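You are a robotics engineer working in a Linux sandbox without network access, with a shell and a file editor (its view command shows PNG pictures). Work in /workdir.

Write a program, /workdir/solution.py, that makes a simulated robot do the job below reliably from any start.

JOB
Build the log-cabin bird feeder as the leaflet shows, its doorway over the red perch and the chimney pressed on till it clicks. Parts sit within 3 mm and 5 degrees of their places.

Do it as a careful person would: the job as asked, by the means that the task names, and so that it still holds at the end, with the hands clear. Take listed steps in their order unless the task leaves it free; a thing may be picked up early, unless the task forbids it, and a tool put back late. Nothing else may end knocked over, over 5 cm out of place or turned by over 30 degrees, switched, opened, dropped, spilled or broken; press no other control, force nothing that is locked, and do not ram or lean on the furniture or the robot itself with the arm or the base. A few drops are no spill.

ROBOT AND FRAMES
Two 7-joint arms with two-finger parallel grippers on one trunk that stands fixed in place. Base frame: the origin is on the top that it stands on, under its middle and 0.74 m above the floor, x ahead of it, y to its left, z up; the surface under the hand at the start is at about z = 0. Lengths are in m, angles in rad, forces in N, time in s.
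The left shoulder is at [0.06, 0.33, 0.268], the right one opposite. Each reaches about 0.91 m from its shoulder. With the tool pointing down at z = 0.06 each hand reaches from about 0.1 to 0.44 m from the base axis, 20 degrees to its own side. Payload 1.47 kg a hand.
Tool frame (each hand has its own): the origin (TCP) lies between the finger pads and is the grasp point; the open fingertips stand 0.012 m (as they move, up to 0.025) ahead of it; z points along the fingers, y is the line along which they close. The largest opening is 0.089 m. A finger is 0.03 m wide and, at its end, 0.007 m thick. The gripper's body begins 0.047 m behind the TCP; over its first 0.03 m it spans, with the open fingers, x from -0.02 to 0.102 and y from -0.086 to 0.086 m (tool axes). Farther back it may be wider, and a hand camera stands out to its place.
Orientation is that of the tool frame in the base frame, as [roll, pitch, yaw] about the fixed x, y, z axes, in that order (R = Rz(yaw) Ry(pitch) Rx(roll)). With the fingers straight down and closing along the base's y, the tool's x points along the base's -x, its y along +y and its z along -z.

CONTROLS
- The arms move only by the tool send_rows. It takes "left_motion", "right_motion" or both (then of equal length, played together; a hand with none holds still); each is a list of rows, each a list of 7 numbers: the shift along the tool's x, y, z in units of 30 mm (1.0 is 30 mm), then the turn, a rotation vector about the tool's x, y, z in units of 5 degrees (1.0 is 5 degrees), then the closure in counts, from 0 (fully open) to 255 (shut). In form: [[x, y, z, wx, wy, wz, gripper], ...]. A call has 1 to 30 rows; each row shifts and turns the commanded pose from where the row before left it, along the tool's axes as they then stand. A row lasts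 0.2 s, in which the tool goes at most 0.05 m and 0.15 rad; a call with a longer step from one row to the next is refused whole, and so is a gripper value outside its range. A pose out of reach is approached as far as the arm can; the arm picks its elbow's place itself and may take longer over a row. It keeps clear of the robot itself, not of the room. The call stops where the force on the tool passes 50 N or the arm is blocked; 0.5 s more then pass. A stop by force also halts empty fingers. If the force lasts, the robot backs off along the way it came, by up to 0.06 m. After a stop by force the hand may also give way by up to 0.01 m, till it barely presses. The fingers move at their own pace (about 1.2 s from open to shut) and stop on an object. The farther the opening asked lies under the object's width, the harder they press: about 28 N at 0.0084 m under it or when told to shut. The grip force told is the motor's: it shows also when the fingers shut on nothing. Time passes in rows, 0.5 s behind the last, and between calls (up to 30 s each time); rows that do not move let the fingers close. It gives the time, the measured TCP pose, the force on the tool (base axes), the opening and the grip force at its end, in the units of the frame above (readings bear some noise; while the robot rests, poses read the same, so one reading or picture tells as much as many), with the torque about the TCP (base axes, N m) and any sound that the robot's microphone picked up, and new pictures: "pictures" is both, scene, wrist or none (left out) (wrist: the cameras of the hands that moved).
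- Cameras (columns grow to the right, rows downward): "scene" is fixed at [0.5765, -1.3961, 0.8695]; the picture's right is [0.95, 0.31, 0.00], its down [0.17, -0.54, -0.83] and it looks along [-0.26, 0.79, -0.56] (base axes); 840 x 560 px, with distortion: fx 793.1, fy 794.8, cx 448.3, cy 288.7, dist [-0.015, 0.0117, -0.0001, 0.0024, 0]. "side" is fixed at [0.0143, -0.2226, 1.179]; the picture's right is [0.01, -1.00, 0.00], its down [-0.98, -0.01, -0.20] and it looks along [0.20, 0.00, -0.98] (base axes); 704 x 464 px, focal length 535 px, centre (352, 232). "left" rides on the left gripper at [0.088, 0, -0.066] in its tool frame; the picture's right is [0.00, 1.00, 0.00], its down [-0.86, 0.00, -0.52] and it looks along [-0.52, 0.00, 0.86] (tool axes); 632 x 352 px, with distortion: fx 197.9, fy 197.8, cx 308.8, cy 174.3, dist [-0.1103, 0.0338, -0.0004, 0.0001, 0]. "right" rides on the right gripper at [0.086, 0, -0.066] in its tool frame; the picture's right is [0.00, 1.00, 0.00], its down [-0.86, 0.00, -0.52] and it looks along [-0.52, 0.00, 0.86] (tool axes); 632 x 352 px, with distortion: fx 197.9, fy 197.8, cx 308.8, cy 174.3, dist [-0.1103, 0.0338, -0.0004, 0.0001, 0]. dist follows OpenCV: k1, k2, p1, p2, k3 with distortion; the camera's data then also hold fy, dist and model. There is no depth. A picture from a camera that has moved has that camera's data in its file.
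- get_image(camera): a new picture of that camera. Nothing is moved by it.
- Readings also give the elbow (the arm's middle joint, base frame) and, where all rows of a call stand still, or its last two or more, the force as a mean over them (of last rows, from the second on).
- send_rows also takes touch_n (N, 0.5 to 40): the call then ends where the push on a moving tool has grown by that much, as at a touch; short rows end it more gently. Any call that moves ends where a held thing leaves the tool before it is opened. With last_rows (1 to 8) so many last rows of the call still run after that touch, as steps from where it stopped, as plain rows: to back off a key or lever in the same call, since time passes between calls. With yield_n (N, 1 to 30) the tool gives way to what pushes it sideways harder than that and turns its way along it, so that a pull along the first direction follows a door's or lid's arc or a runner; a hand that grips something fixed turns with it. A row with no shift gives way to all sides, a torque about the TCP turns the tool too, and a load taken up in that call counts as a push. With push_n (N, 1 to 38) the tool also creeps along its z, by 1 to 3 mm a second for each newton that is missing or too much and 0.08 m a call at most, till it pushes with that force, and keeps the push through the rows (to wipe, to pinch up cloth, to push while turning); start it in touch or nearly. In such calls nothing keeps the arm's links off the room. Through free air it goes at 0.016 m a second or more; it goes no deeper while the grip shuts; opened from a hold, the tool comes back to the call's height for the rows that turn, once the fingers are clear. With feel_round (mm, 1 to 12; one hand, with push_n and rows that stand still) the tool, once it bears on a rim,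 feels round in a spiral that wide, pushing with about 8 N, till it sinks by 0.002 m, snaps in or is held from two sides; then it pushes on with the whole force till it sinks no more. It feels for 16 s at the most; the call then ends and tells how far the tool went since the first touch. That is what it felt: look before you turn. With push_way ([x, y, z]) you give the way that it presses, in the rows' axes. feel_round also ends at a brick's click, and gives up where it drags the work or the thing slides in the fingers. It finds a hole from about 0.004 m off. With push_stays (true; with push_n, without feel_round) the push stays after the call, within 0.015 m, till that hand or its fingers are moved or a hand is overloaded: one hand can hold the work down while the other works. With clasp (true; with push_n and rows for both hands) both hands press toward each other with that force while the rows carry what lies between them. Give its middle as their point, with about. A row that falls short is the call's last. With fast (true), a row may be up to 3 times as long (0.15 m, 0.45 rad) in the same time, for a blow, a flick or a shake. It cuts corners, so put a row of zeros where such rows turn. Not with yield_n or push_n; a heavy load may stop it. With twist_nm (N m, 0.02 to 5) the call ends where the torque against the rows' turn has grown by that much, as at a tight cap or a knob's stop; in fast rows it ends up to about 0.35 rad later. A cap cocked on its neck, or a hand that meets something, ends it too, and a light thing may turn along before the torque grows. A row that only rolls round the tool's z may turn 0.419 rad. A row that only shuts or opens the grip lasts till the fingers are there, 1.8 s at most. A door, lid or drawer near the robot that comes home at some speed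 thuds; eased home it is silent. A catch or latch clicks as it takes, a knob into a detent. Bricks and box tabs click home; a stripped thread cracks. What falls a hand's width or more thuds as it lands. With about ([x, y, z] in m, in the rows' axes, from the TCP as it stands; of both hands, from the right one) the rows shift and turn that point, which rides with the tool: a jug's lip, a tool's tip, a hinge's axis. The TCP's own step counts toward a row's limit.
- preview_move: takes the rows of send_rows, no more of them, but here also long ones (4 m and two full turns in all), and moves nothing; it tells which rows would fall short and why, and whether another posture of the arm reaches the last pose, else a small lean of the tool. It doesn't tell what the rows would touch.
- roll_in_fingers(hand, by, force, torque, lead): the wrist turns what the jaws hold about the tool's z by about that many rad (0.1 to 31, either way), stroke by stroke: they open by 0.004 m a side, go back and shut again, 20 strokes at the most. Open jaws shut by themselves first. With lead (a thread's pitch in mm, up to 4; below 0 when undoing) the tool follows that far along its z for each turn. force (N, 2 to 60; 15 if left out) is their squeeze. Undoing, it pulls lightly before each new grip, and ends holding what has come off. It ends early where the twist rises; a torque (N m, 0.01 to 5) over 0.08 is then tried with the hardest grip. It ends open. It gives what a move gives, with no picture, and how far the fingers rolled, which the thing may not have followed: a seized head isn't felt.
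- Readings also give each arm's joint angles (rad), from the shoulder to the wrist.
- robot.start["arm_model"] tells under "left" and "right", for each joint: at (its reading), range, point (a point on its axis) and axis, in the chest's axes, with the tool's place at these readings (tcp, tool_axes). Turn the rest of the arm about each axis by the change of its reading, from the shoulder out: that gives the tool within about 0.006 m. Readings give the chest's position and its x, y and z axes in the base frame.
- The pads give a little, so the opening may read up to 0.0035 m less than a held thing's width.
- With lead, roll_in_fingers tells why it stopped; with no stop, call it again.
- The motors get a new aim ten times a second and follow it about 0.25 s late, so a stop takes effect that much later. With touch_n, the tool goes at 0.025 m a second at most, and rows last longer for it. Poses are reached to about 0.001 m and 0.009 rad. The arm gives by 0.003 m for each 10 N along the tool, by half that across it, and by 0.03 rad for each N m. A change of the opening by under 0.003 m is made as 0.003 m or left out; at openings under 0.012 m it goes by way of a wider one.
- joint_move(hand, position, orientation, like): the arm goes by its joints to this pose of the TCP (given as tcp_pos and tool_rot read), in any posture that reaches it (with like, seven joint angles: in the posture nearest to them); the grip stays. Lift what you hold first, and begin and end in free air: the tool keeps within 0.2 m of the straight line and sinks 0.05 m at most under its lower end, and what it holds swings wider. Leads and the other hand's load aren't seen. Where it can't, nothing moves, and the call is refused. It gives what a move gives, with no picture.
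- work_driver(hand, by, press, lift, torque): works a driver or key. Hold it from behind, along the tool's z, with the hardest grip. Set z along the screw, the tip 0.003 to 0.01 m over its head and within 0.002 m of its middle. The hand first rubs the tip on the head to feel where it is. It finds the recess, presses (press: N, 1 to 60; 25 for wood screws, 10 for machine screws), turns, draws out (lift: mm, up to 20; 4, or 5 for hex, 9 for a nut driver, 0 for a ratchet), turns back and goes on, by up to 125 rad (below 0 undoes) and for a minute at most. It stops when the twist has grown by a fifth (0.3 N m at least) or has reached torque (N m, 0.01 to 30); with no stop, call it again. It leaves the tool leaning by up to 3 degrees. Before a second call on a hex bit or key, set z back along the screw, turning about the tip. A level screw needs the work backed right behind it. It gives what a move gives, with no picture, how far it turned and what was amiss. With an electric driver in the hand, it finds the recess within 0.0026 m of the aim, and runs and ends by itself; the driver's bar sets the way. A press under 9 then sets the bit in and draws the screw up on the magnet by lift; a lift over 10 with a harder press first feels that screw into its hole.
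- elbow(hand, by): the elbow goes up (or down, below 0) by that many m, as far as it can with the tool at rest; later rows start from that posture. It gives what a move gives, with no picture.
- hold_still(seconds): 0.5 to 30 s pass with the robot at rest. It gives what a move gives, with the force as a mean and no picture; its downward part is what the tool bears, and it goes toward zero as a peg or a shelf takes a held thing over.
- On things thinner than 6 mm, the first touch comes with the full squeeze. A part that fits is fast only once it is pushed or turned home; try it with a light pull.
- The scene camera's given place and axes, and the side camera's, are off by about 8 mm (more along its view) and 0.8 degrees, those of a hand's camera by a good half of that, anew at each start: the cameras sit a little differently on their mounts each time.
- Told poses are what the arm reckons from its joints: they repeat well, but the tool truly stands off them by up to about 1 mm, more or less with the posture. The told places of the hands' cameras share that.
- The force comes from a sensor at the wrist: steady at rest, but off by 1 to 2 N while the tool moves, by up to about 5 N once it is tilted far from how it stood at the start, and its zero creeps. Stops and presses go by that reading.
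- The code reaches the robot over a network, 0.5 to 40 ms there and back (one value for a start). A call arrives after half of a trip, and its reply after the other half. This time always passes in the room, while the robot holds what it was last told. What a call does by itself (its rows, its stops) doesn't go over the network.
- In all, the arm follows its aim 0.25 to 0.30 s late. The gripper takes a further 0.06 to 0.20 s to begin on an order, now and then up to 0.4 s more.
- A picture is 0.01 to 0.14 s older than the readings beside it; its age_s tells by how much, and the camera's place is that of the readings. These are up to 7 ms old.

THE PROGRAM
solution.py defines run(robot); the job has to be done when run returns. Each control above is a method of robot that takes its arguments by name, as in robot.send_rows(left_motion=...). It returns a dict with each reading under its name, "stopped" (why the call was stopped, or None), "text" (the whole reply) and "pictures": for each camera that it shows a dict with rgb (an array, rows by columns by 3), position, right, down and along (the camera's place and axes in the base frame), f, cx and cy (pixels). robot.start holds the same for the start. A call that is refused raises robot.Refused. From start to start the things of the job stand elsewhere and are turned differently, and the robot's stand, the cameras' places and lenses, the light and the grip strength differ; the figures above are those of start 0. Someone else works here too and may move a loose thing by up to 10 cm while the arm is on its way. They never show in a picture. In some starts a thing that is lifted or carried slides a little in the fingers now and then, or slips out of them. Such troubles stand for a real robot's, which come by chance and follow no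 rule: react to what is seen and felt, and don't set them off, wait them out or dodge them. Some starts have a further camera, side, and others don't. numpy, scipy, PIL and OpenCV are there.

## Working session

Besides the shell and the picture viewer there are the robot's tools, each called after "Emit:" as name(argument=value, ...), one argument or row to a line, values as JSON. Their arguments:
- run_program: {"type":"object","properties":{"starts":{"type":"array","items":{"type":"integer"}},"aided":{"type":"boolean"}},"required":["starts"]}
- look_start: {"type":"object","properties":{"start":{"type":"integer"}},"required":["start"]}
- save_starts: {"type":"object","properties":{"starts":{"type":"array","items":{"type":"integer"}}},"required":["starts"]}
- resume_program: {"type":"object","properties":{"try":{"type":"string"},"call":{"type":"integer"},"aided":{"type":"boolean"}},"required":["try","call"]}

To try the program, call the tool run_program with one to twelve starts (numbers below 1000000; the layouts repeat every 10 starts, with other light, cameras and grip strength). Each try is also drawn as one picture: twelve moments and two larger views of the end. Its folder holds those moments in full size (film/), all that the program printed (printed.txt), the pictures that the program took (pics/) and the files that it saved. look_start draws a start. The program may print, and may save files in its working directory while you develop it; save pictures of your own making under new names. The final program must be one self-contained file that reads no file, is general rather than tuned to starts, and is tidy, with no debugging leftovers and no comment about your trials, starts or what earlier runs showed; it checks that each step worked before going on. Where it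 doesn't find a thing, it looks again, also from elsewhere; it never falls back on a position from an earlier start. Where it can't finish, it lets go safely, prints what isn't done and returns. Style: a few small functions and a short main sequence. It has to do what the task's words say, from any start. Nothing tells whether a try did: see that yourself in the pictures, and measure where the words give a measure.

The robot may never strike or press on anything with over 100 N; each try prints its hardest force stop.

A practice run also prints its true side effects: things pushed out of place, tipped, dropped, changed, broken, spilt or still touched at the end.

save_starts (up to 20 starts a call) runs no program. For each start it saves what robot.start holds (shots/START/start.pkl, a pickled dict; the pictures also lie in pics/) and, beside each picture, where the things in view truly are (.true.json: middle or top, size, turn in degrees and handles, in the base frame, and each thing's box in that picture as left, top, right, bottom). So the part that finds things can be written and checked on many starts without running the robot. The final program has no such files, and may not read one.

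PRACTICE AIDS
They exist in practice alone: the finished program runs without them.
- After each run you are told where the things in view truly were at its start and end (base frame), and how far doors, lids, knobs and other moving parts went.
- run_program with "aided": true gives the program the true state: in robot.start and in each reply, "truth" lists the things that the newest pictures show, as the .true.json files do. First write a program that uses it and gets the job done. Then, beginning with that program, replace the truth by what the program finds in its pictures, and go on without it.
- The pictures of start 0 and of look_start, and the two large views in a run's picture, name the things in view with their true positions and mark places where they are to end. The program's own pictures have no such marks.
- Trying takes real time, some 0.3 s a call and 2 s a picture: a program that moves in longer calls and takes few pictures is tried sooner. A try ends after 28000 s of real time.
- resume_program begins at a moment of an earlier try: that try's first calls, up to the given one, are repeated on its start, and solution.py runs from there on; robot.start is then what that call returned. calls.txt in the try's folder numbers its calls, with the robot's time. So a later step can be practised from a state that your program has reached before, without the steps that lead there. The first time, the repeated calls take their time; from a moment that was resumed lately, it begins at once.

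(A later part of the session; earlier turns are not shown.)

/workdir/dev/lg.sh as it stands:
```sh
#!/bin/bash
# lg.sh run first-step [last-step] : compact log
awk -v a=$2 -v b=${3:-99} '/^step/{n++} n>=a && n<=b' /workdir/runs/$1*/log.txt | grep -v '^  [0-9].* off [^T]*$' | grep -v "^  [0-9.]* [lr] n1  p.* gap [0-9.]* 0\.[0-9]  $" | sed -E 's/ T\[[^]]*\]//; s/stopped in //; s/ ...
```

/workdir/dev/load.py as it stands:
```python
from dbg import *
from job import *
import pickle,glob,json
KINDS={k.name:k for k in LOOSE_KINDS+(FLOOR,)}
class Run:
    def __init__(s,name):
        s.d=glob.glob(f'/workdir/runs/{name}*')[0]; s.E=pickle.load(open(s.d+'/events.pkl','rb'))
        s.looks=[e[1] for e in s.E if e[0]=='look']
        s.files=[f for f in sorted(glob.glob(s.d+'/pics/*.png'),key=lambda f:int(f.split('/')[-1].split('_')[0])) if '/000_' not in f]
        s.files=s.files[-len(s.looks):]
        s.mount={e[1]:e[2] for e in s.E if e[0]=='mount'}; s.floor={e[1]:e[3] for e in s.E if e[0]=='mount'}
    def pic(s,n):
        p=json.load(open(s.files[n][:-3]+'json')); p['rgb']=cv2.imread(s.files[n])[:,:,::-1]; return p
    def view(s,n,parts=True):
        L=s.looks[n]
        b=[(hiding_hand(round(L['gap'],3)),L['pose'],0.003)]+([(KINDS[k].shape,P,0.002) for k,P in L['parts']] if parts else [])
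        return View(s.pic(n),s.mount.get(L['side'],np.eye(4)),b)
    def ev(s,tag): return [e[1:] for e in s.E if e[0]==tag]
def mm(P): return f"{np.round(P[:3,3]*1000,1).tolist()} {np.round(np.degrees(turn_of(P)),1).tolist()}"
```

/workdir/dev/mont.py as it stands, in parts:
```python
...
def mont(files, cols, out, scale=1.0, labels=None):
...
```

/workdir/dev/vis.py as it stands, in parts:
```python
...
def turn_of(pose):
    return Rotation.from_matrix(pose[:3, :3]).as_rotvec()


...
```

Emit:
run_program(
  starts=[1,3,6],
)

```text
start 1: the program ran to its end; ended at 232 s after 155 calls; force stops 0; side effects: none; picture: runs/014_start1/film.png
truly, at the start (base frame, m): long log middle [0.315, -0.096, 0.01], turned 0.0 degrees; long log middle [0.294, -0.041, 0.01], turned -2.0 degrees; long log middle [0.209, 0.006, 0.01], turned 1.0 degrees; long log middle [0.276, 0.063, 0.01], turned 7.0 degrees; long log middle [0.277, 0.131, 0.01], turned -1.0 degrees; short log middle [0.175, -0.457, 0.01], turned -91.0 degrees; short log middle [0.26, -0.482, 0.01], turned -90.0 degrees; short log middle [0.083, -0.563, 0.01], turned -122.0 degrees; short log middle [0.181, -0.676, 0.01], turned -99.0 degrees; door block middle [0.104, 0.132, 0.01], turned -87.0 degrees; feeder gable middle [0.386, -0.651, 0.035], turned -88.0 degrees; door block middle [0.281, 0.214, 0.01], turned -106.0 degrees; feeder gable middle [0.392, -0.721, 0.035], turned -99.0 degrees; seed cup middle [0.436, 0.099, 0.02], turned -102.0 degrees; feeder roof middle [0.387, -0.499, 0.047], turned -87.0 degrees; feeder chimney middle [0.348, 0.184, 0.02], turned -170.0 degrees
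truly, at the end (base frame, m): long log middle [0.254, -0.26, 0.026], turned -90.0 degrees; long log middle [0.354, -0.259, 0.026], turned -90.0 degrees; long log middle [0.209, 0.006, 0.01], turned 1.0 degrees; long log middle [0.276, 0.063, 0.01], turned 7.0 degrees; long log middle [0.277, 0.131, 0.01], turned -1.0 degrees; short log middle [0.175, -0.457, 0.01], turned -91.0 degrees; short log middle [0.304, -0.19, 0.046], turned 0.0 degrees; short log middle [0.304, -0.329, 0.046], turned -180.0 degrees; short log middle [0.181, -0.676, 0.01], turned -99.0 degrees; door block middle [0.139, 0.142, 0.01], turned -71.0 degrees; feeder gable middle [0.386, -0.651, 0.035], turned -88.0 degrees; door block middle [0.281, 0.214, 0.01], turned -106.0 degrees; feeder gable middle [0.392, -0.721, 0.035], turned -99.0 degrees; seed cup middle [0.303, -0.26, 0.036], turned -80.0 degrees; feeder roof middle [0.387, -0.499, 0.047], turned -87.0 degrees; feeder chimney middle [0.348, 0.184, 0.02], turned -170.0 degrees
Not done: needs a regrasp
cpu 25 looks 38

start 3: the program ran to its end; ended at 531 s after 373 calls; force stops 0; side effects: none; picture: runs/014_start3/film.png
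truly, at the start (base frame, m): long log middle [0.295, -0.107, 0.01], turned 8.0 degrees; long log middle [0.302, -0.044, 0.01], turned 2.0 degrees; long log middle [0.292, 0.013, 0.01], turned 3.0 degrees; long log middle [0.296, 0.068, 0.01], turned 0.0 degrees; long log middle [0.261, 0.124, 0.01], turned -5.0 degrees; short log middle [0.162, -0.464, 0.01], turned -74.0 degrees; short log middle [0.234, -0.465, 0.01], turned -87.0 degrees; short log middle [0.155, -0.634, 0.01], turned -108.0 degrees; short log middle [0.239, -0.654, 0.01], turned -95.0 degrees; door block middle [0.192, 0.214, 0.01], turned -71.0 degrees; feeder gable middle [0.365, -0.654, 0.035], turned -86.0 degrees; door block middle [0.274, 0.201, 0.01], turned -81.0 degrees; feeder gable middle [0.402, -0.712, 0.035], turned -98.0 degrees; seed cup middle [0.341, 0.222, 0.02], turned -82.0 degrees; feeder roof middle [0.4, -0.509, 0.047], turned -94.0 degrees; feeder chimney middle [0.505, 0.051, 0.02], turned -166.0 degrees
truly, at the end (base frame, m): long log middle [0.256, -0.26, 0.026], turned -90.0 degrees; long log middle [0.355, -0.259, 0.026], turned -90.0 degrees; long log middle [0.355, -0.26, 0.066], turned -90.0 degrees; long log middle [0.255, -0.26, 0.106], turned -90.0 degrees; long log middle [0.355, -0.261, 0.106], turned -90.0 degrees; short log middle [0.306, -0.33, 0.086], turned 0.0 degrees; short log middle [0.304, -0.191, 0.046], turned 0.0 degrees; short log middle [0.305, -0.19, 0.086], turned 0.0 degrees; short log middle [0.305, -0.33, 0.046], turned 0.0 degrees; feeder gable middle [0.305, -0.33, 0.151], turned -90.0 degrees; door block middle [0.255, -0.33, 0.066], turned -88.0 degrees; feeder gable middle [0.305, -0.19, 0.151], turned -90.0 degrees; seed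 cup middle [0.305, -0.26, 0.036], turned -59.0 degrees; feeder roof middle [0.305, -0.26, 0.172], turned -90.0 degrees; feeder chimney middle [0.305, -0.26, 0.226], turned -166.0 degrees
 ~~~~^^^^^^^
  File "solution.py", line 828, in run
    bench.use(None)
    ~~~~~~~~~^^^^^^
  File "solution.py", line 648, in use
    return self.arms[side]
           ~~~~~~~~~^^^^^^
KeyError: None

cpu 48 looks 91

start 6: the program ran to its end; ended at 512 s after 358 calls; force stops 0; side effects: none; picture: runs/014_start6/film.png
truly, at the start (base frame, m): long log middle [0.256, -0.108, 0.01], turned 6.0 degrees; long log middle [0.24, -0.046, 0.01], turned 5.0 degrees; long log middle [0.309, 0.015, 0.01], turned 3.0 degrees; long log middle [0.282, 0.06, 0.01], turned 0.0 degrees; long log middle [0.19, 0.12, 0.01], turned -2.0 degrees; short log middle [0.16, -0.472, 0.01], turned -96.0 degrees; short log middle [0.274, -0.473, 0.01], turned -92.0 degrees; short log middle [0.162, -0.661, 0.01], turned -76.0 degrees; short log middle [0.241, -0.704, 0.01], turned -88.0 degrees; door block middle [0.093, 0.069, 0.01], turned -117.0 degrees; feeder gable middle [0.405, -0.653, 0.035], turned -85.0 degrees; door block middle [0.272, 0.182, 0.01], turned -96.0 degrees; feeder gable middle [0.377, -0.715, 0.035], turned -103.0 degrees; seed cup middle [0.34, 0.213, 0.02], turned -76.0 degrees; feeder roof middle [0.41, -0.498, 0.047], turned -90.0 degrees; feeder chimney middle [0.326, 0.12, 0.02], turned 170.0 degrees
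truly, at the end (base frame, m): long log middle [0.256, -0.26, 0.026], turned -90.0 degrees; long log middle [0.355, -0.26, 0.026], turned -90.0 degrees; long log middle [0.356, -0.261, 0.106], turned -90.0 degrees; long log middle [0.256, -0.261, 0.106], turned 90.0 degrees; long log middle [0.356, -0.26, 0.066], turned -90.0 degrees; short log middle [0.306, -0.331, 0.086], turned 0.0 degrees; short log middle [0.306, -0.19, 0.046], turned 0.0 degrees; short log middle [0.306, -0.33, 0.046], turned 0.0 degrees; short log middle [0.305, -0.19, 0.086], turned 0.0 degrees; door block middle [0.255, -0.33, 0.066], turned -162.0 degrees; feeder gable middle [0.305, -0.19, 0.151], turned -90.0 degrees; door block middle [0.256, -0.191, 0.066], turned -91.0 degrees; feeder gable middle [0.306, -0.331, 0.151], turned -90.0 degrees; seed cup middle [0.306, -0.261, 0.036], turned -54.0 degrees; feeder roof middle [0.305, -0.261, 0.172], turned -90.0 degrees; feeder chimney middle [0.305, -0.261, 0.226], turned 169.0 degrees
 ~~~~^^^^^^^
  File "solution.py", line 828, in run
    bench.use(None)
    ~~~~~~~~~^^^^^^
  File "solution.py", line 648, in use
    return self.arms[side]
           ~~~~~~~~~^^^^^^
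KeyError: None

cpu 43 looks 86
```

```bash
cd /workdir; W=260 dev/lg.sh 014_start3 13 | grep -v "seen\|n1  p" ; dev/lg.sh 014_start1 6 | cut -c1-150 | head; cd dev; python3 - <<'EOF'
from load import *
r=Run('014_start3'); n=len(r.looks)
ims=[cv2.imread(r.files[i])[:,130:500] for i in (n-19,n-18,n-16,n-9,n-7,n-5,n-4,n-1)]
mont(ims,4,'../v/a.png',1,[str(i) for i in (n-19,n-18,n-16,n-9,n-7,n-5,n-4,n-1)])
EOF
```

```text
step gable [0,70,116] 
 grasp gable(401,-712,0,172) [ 0.401 -0.712  0.066 -0.146  0.    -0.   ]
look#71 near gable [-0.7,-1.1,0] [0,0,0.5] [0.8750 64] [401.6,-713,0] [0,0,-8.1]
look#72 wide gable [-0.1,-0,-0.8] [-0,-0.3,-0.3] [0.9062 64]
 hold gable [0.2,-0.1,-0.3] [-0,-0.2,-0.2] [0.8906 64] [301.4,-190.6,154.1] [0.1,-0.4,-0.3]
 floor [0.9,0.6,0] [0,0,-0.4] [0.6319 163]
  446.1 r n6 {'touch_n': 4} p[0.3059,-0.1896,0.1816,-0.012,-0.005,-0.0016] F[-1.2,-0.6,0.1] gap 0.0199 27.5 row 6 TOUCH' 
 seated [-1.3,-0.5,0] [-0,-0.1,0.4]
look#73look#74 check gable [-0.2,0.2,-0.6] [0.2,-0.7,-0.3] [0.9558 113]
step gable [0,-70,116] 
 grasp gable(365,-654,0,4) [ 0.365 -0.654  0.066  0.074  0.    -0.   ]
look#76 near gable [-0.9,-1.1,0] [0,0,-0.1] [0.8889 63] [364.8,-654,0] [0,0,4.1]
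look#77 wide gable [0.3,0,-1.1] [0.1,-0.3,0.1] [0.9683 63]
 hold gable [0.3,0,-0.2] [0,0.4,-0] [0.7656 64] [303.3,-329.9,206.1] [0.1,0.4,-0.6]
 floor [0.4,0.2,0] [0,0,-0.6] [0.8553 76]
  469.5 r n16 {'touch_n': 4} p[0.3049,-0.33,0.1957,-0.023,0.012,-0.0004] F[-0.8,0.2,-1.5] gap 0.0199 28.4 row 15 TOUCH' 
  471.1 r n4 {'touch_n': 6} p[0.3053,-0.3297,0.1823,-0.016,0.009,-0.0006] F[0,0,-0.1] gap 0.0199 27.7 row 4 TOUCH' 
 seated [0.4,-0.6,-0.4] [0.1,0.1,0.3]
look#78look#79 check gable [0.1,0.1,-1.9] [-0,-0.4,0.3] [0.9912 113]
step roof [0,0,126] [0,0,90]
 grasp roof(400,-509,0,86) [ 0.4   -0.509  0.089 -1.644  0.    -0.   ]
look#81 near roof [0.3,-0.1,0] [0,0,0.1] [0.4500 260] [400.2,-509.2,0] [-0,-0,-94.2]
look#82 wide roof [-0.7,-0.3,2.5] [-0,-0.1,-0.1] [0.6873 259]
 hold roof [-0.1,-0.6,1] [-0.1,-1,0.1] [0.6641 262] [304.3,-259.6,205.7] [-0.7,-0.7,-91.2]
 floor   [0.0000 0]
  494.7 r n14 {'touch_n': 4} p[0.3063,-0.2622,0.2147,-1.594,-0.016,0.0004] F[-0.3,0,-2.5] gap 0.032 27.5 row 14 TOUCH' 
 seated [0.4,0.1,1.3] [-0.1,-0,0]
look#83look#84 check roof [1.1,-1,1.6] [0.2,-0.4,0.9] [0.8497 306]
step chimney [0,0,206] 
 grasp chimney(504,50,0,0) [ 0.504  0.05   0.038 -0.393  0.    -0.   ]
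look#86 near chimney [1,-0.6,0]  [0.5972 72] [506.1,50.1,0] [0,0,-22.5]
look#87 wide chimney [-0.8,-0.3,0.7] [-0.1,2,0] [0.6667 72]
 hold chimney [-0.4,-0.2,0] [-0.1,0.5,0] [0.6667 72] [305.2,-261.3,240] [-0.2,0.6,-23.7]
 floor   [0.0000 0]
  519.2 l n5 {'touch_n': 4} p[0.3059,-0.26,0.2446,-0.421,0.009,-0.0036] F[-0.2,-0.3,1.4] gap 0.0335 28.4 row 5 TOUCH' 
 seated [0.3,-0.1,0.9] [-0.1,0.1,0.1]
look#88  523.8 l n20 {'push_n': 36} p[0.3079,-0.2616,0.23,-0.426,0.019,-0.0036] F[-4.2,4.4,36.3] gap 0.0343 26.5  ['heard: snap']
look#89look#90 check chimney [1.1,-0.5,0.7] [-0,0.7,-0] [0.6351 74]
Traceback (most recent call last):
  File "solution.py",line 875,in run
    _run(robot)
    ~~~~^^^^^^^
  File "solution.py",line 828,in run
    bench.use(None)
    ~~~~~~~~~^^^^^^
  File "solution.py",line 648,in use
    return self.arms[side]
           ~~~~~~~~~^^^^^^
KeyError: None

step door block [-50,-70,56] 
 grasp door block(104,132,0,0) [ 0.104  0.132  0.034 -0.393  0.    -0.   ]
look#35  seen [door block(104,133,0,0)] n=11
  227.6 l n1  p[0.1042,0.1333,0.0338,-0.395,-0.003,0.0016] F[0,-0.2,0] gap 0.0259 28.0  
look#36 near door block [0.4,0.6,0]  [1.0000 50] [104.4,133.2,0] [0,0,-22.5]
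look#37
```

View /workdir/v/a.png

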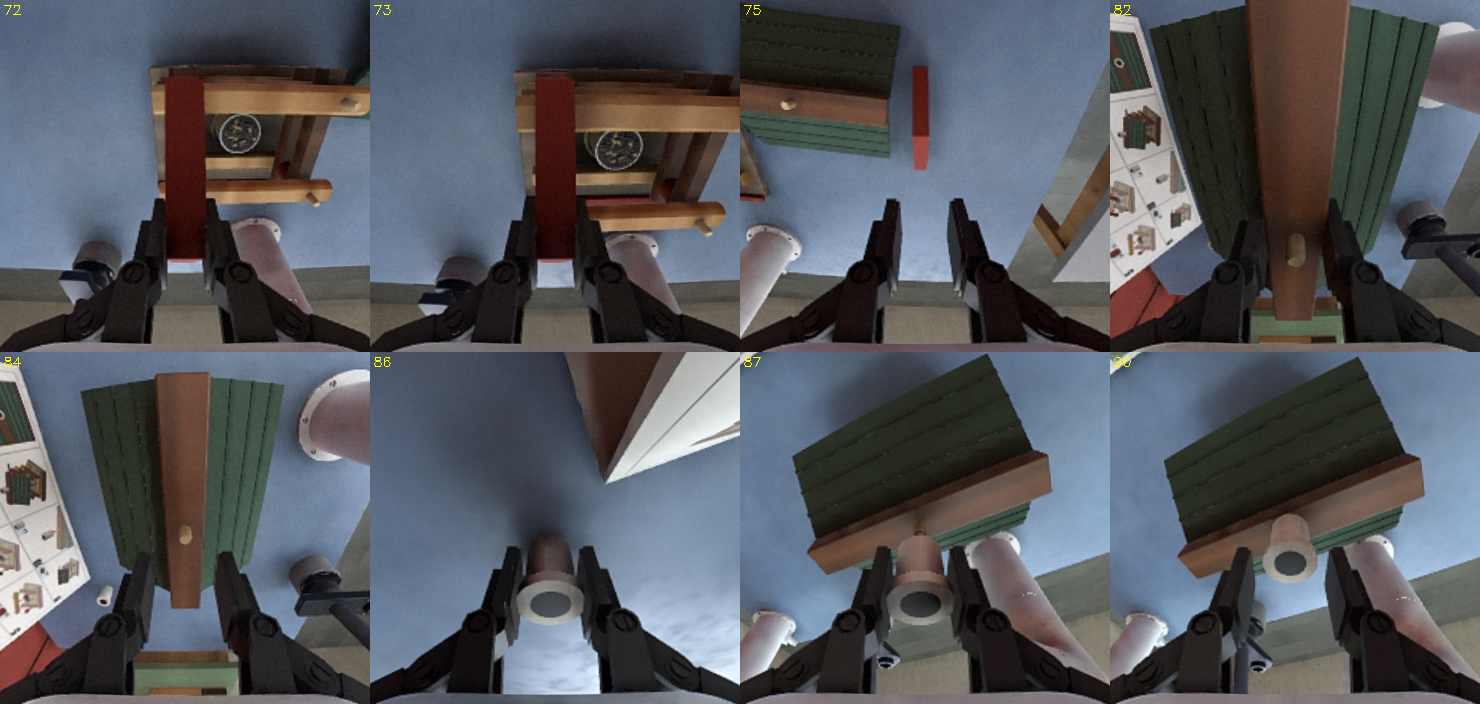

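```bash
cd /workdir
cat > dev/st.py <<'EOF'
import sys,collections
from load import *
tags=sys.argv[1].split(','); R=[Run(d.split('/')[-1]) for p in sys.argv[2:] for d in sorted(glob.glob(f'/workdir/runs/{p}*'))]
for tag in tags:
    A=collections.defaultdict(list)
    for r in R:
        k=None
        for e in r.E:
            if e[0]=='step': k=e[2][0]
            if e[0]==tag:
                P=[x for x in e[2] if isinstance(x,np.ndarray)][0]; s=[x for x in e[2] if isinstance(x,tuple) and len(x)==2]
                A[k].append([*P[:3,3]*1000,*np.degrees(turn_of(P)),s[0][0] if s else 0])
    for k,a in A.items():
        a=np.array(a); print(f'{tag:6} {k:10} n{len(a):3} mean',a[:,:6].mean(0).round(1),'sd',a[:,:6].std(0).round(1),'max',np.abs(a[:,:6]).max(0).round(1),'sup',a[:,6].min().round(2),np.median(a[:,6]).round(2))
EOF
cd dev; python3 st.py wide,seated,check 014 | sed 's/  */ /g'; grep -c "miss" ../runs/014*/log.txt; grep -c TOUCH ../runs/014*/log.txt
```

```text
wide seed cup n 3 mean [-1.6 -0.2 0.2 0.1 -0.6 -0. ] sd [0.4 0.1 1. 0.1 0.5 0. ] max [2.2 0.3 1.2 0.1 1.2 0. ] sup 0.81 0.85
wide long log n 12 mean [ 0. -0.1 0. -0.1 -0. -0. ] sd [0.3 0.1 0.6 0.3 0.4 0.1] max [0.7 0.4 1.7 0.5 1. 0.2] sup 0.85 0.9
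wide short log n 13 mean [-0.2 0. -0.3 0.1 -0. -0. ] sd [0.2 0.2 0.3 0.2 0.1 0.1] max [0.5 0.4 0.8 0.4 0.3 0.1] sup 0.88 0.92
wide door block n 4 mean [-1.3 0.2 -0.6 -0.1 0.7 -0. ] sd [1. 0.1 0.3 0.1 0.3 0. ] max [3. 0.4 1. 0.2 1.3 0. ] sup 0.8 0.94
wide gable n 4 mean [-0.1 0. -0.8 -0.1 -0.4 -0. ] sd [0.2 0. 0.2 0.1 0.1 0.1] max [0.3 0.1 1.1 0.2 0.6 0.3] sup 0.91 0.97
wide roof n 2 mean [-0.8 -0.3 2.8 0.1 -0. -0.1] sd [0.1 0. 0.3 0.1 0.1 0. ] max [0.9 0.3 3. 0.2 0.1 0.1] sup 0.69 0.76
wide chimney n 2 mean [-0.3 -0.3 1.8 -0.2 2.7 0. ] sd [0.5 0. 1.1 0. 0.6 0. ] max [0.8 0.3 2.9 0.2 3.3 0. ] sup 0.67 0.72
seated seed cup n 3 mean [ 0.6 -0.3 -0.2 0. -0.1 -0. ] sd [0.4 0.4 0.1 0.1 0. 0.1] max [1. 0.7 0.4 0.2 0.1 0.1] sup 0.0 0.0
seated long log n 12 mean [-0.4 0.4 0.1 0. -0. 0. ] sd [0.3 0.4 0.2 0.1 0.1 0.1] max [0.8 0.9 0.4 0.2 0.2 0.2] sup 0.0 0.0
seated short log n 10 mean [ 0.1 -0.1 -0.2 -0. -0. -0.1] sd [0.4 0.3 0.1 0.1 0.1 0.2] max [0.8 0.7 0.6 0.3 0.1 0.3] sup 0.0 0.0
seated door block n 4 mean [ 0.3 -0.4 0.1 -0.2 -0. 0.1] sd [0.2 0.4 0.1 0.1 0.1 0.1] max [0.5 0.9 0.3 0.3 0.1 0.2] sup 0.0 0.0
seated gable n 4 mean [-0. -0.4 3.5 -0.1 -0. 0.2] sd [0.8 0.2 6.5 0.1 0.1 0.2] max [ 1.3 0.6 14.7 0.2 0.2 0.4] sup 0.0 0.0
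seated roof n 2 mean [ 0.4 0.4 0.6 -0. -0.2 -0. ] sd [0.1 0.3 0.7 0. 0.2 0.1] max [0.5 0.7 1.3 0.1 0.4 0.1] sup 0.0 0.0
seated chimney n 2 mean [ 0.3 -0.2 1.1 -0.1 0.1 -0. ] sd [0. 0.1 0.2 0. 0. 0.1] max [0.3 0.3 1.3 0.1 0.1 0.1] sup 0.0 0.0
check seed cup n 3 mean [ 0.7 -0.4 -0.9 -0. 0.5 0. ] sd [1.8 0.4 0.7 0.1 0.1 0. ] max [2.6 0.7 1.7 0.1 0.6 0. ] sup 0.77 0.79
check long log n 12 mean [ 0.5 0. 0.5 0.1 -0.6 -0. ] sd [0.8 0.9 3.3 0.1 0.9 0.3] max [2.1 2. 5.6 0.3 2.2 0.7] sup 0.4 0.83
check short log n 10 mean [ 0.6 0.2 0.8 -0. 0.7 -0.1] sd [0.7 0.3 0.8 0.1 0.3 0.2] max [2. 0.6 1.8 0.1 1.6 0.3] sup 0.84 0.93
check door block n 4 mean [ 0.6 -0.4 0.2 0. 0. 0. ] sd [0.4 0.5 0.4 0.3 0. 0. ] max [0.9 0.9 0.7 0.4 0.1 0. ] sup 0.71 0.84
check gable n 4 mean [-0. 0.1 1.7 0.1 0. 0. ] sd [0.1 0.2 5.5 0.1 0.8 0.2] max [ 0.2 0.4 11.1 0.2 1.3 0.3] sup 0.95 0.97
check roof n 2 mean [ 0.7 -0.1 1.5 0.2 -0.3 0.5] sd [0.4 0.9 0.1 0. 0.1 0.4] max [1.1 1. 1.6 0.2 0.4 0.9] sup 0.85 0.86
check chimney n 2 mean [ 1.5 -0.7 1.4 -0.1 0.8 -0. ] sd [0.4 0.2 0.7 0.1 0.1 0. ] max [1.8 0.9 2.1 0.2 0.9 0. ] sup 0.64 0.69
../runs/014_start1/log.txt:0
../runs/014_start3/log.txt:2
../runs/014_start6/log.txt:1
../runs/014_start1/log.txt:6
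../runs/014_start3/log.txt:25
../runs/014_start6/log.txt:22
```

```bash
cd /workdir; for s in 3 6; do grep -B3 "miss\|seated .*14.7" runs/014_start$s/log.txt | sed -E 's/stopped in //; s/\((left|right) hand\): //; s/, /,/g' | cut -c1-190; done
```

```text
  329.2 r n1  p[0.3053,-0.1895,0.1694,0.002,0.0,-0.0016] F[-0.1,0.1,-0.2] T[-0.02,-0.01,0.02] gap 0.0246 28.0   off [0.3,0.2,-0.1] [0.0,0.2,-0.2]
  330.6 r n14 {'touch_n': 4} p[0.3054,-0.1897,0.1592,0.002,0.0,-0.0016] F[-0.3,0.1,0.2] T[0.01,-0.07,0.02] gap 0.0246 27.8 row 4 TOUCH' 
  331.5 r n12 {'touch_n': 6} p[0.3056,-0.1897,0.1591,0.002,0.002,-0.0016] F[-0.6,-0.3,1.0] T[-0.01,-0.06,0.01] gap 0.0246 27.7 row 2 TOUCH' 
 miss 0.0548
--
  333.1 r n1  p[0.3051,-0.1894,0.1694,-0.007,-0.007,-0.0036] F[0.1,-0.1,-0.2] T[0.0,0.01,0.02] gap 0.0246 27.8   off [-0.1,0.5,-0.0] [-0.1,-0.2,0.2]
  334.4 r n14 {'touch_n': 4} p[0.3056,-0.1894,0.1589,-0.007,-0.005,-0.0036] F[-0.8,-0.1,0.6] T[-0.01,-0.09,0.02] gap 0.0246 27.9 row 4 TOUCH' 
  335.4 r n12 {'touch_n': 6} p[0.3049,-0.1893,0.1582,-0.007,-0.008,-0.0036] F[-2.0,-0.2,-0.4] T[0.0,-0.01,0.01] gap 0.0246 27.7 row 2 TOUCH' 
 miss 0.0538
  311.3 r n1  p[0.3063,-0.1899,0.1685,-0.007,-0.002,-0.0036] F[0.0,-0.1,-0.2] T[0.02,-0.02,0.03] gap 0.0244 28.1   off [-0.2,0.4,0.7] [-0.1,-0.0,-0.1]
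  312.6 r n14 {'touch_n': 4} p[0.3071,-0.1892,0.159,-0.005,0.0,-0.0036] F[-1.0,-0.8,2.0] T[0.05,0.06,0.04] gap 0.0244 28.3 row 4 TOUCH' 
  313.6 r n12 {'touch_n': 6} p[0.3069,-0.1894,0.159,-0.005,0.0,-0.0036] F[-0.1,-0.3,0.6] T[0.08,-0.04,0.02] gap 0.0244 27.9 row 2 TOUCH' 
 miss 0.0548
--
  423.3 r n1  p[0.3086,-0.1908,0.2059,-0.005,-0.007,0.0016] F[-0.1,-0.1,-0.5] T[0.01,-0.02,0.02] gap 0.02 28.1   off [-0.6,-0.2,0.9] [-0.2,-0.2,-0.1]
  424.6 r n6 {'touch_n': 4} p[0.3103,-0.1907,0.1969,-0.005,-0.004,0.0036] F[0.0,0.2,0.8] T[0.07,-0.11,0.03] gap 0.02 28.8 row 4 TOUCH' 
  425.7 r n4 {'touch_n': 6} p[0.3096,-0.1908,0.1965,-0.007,-0.0,0.0016] F[-1.0,-0.4,1.2] T[0.02,-0.1,0.01] gap 0.02 27.3 row 3 TOUCH' 
 seated [0.6,-0.0,14.7] [-0.2,-0.2,-0.0]
```

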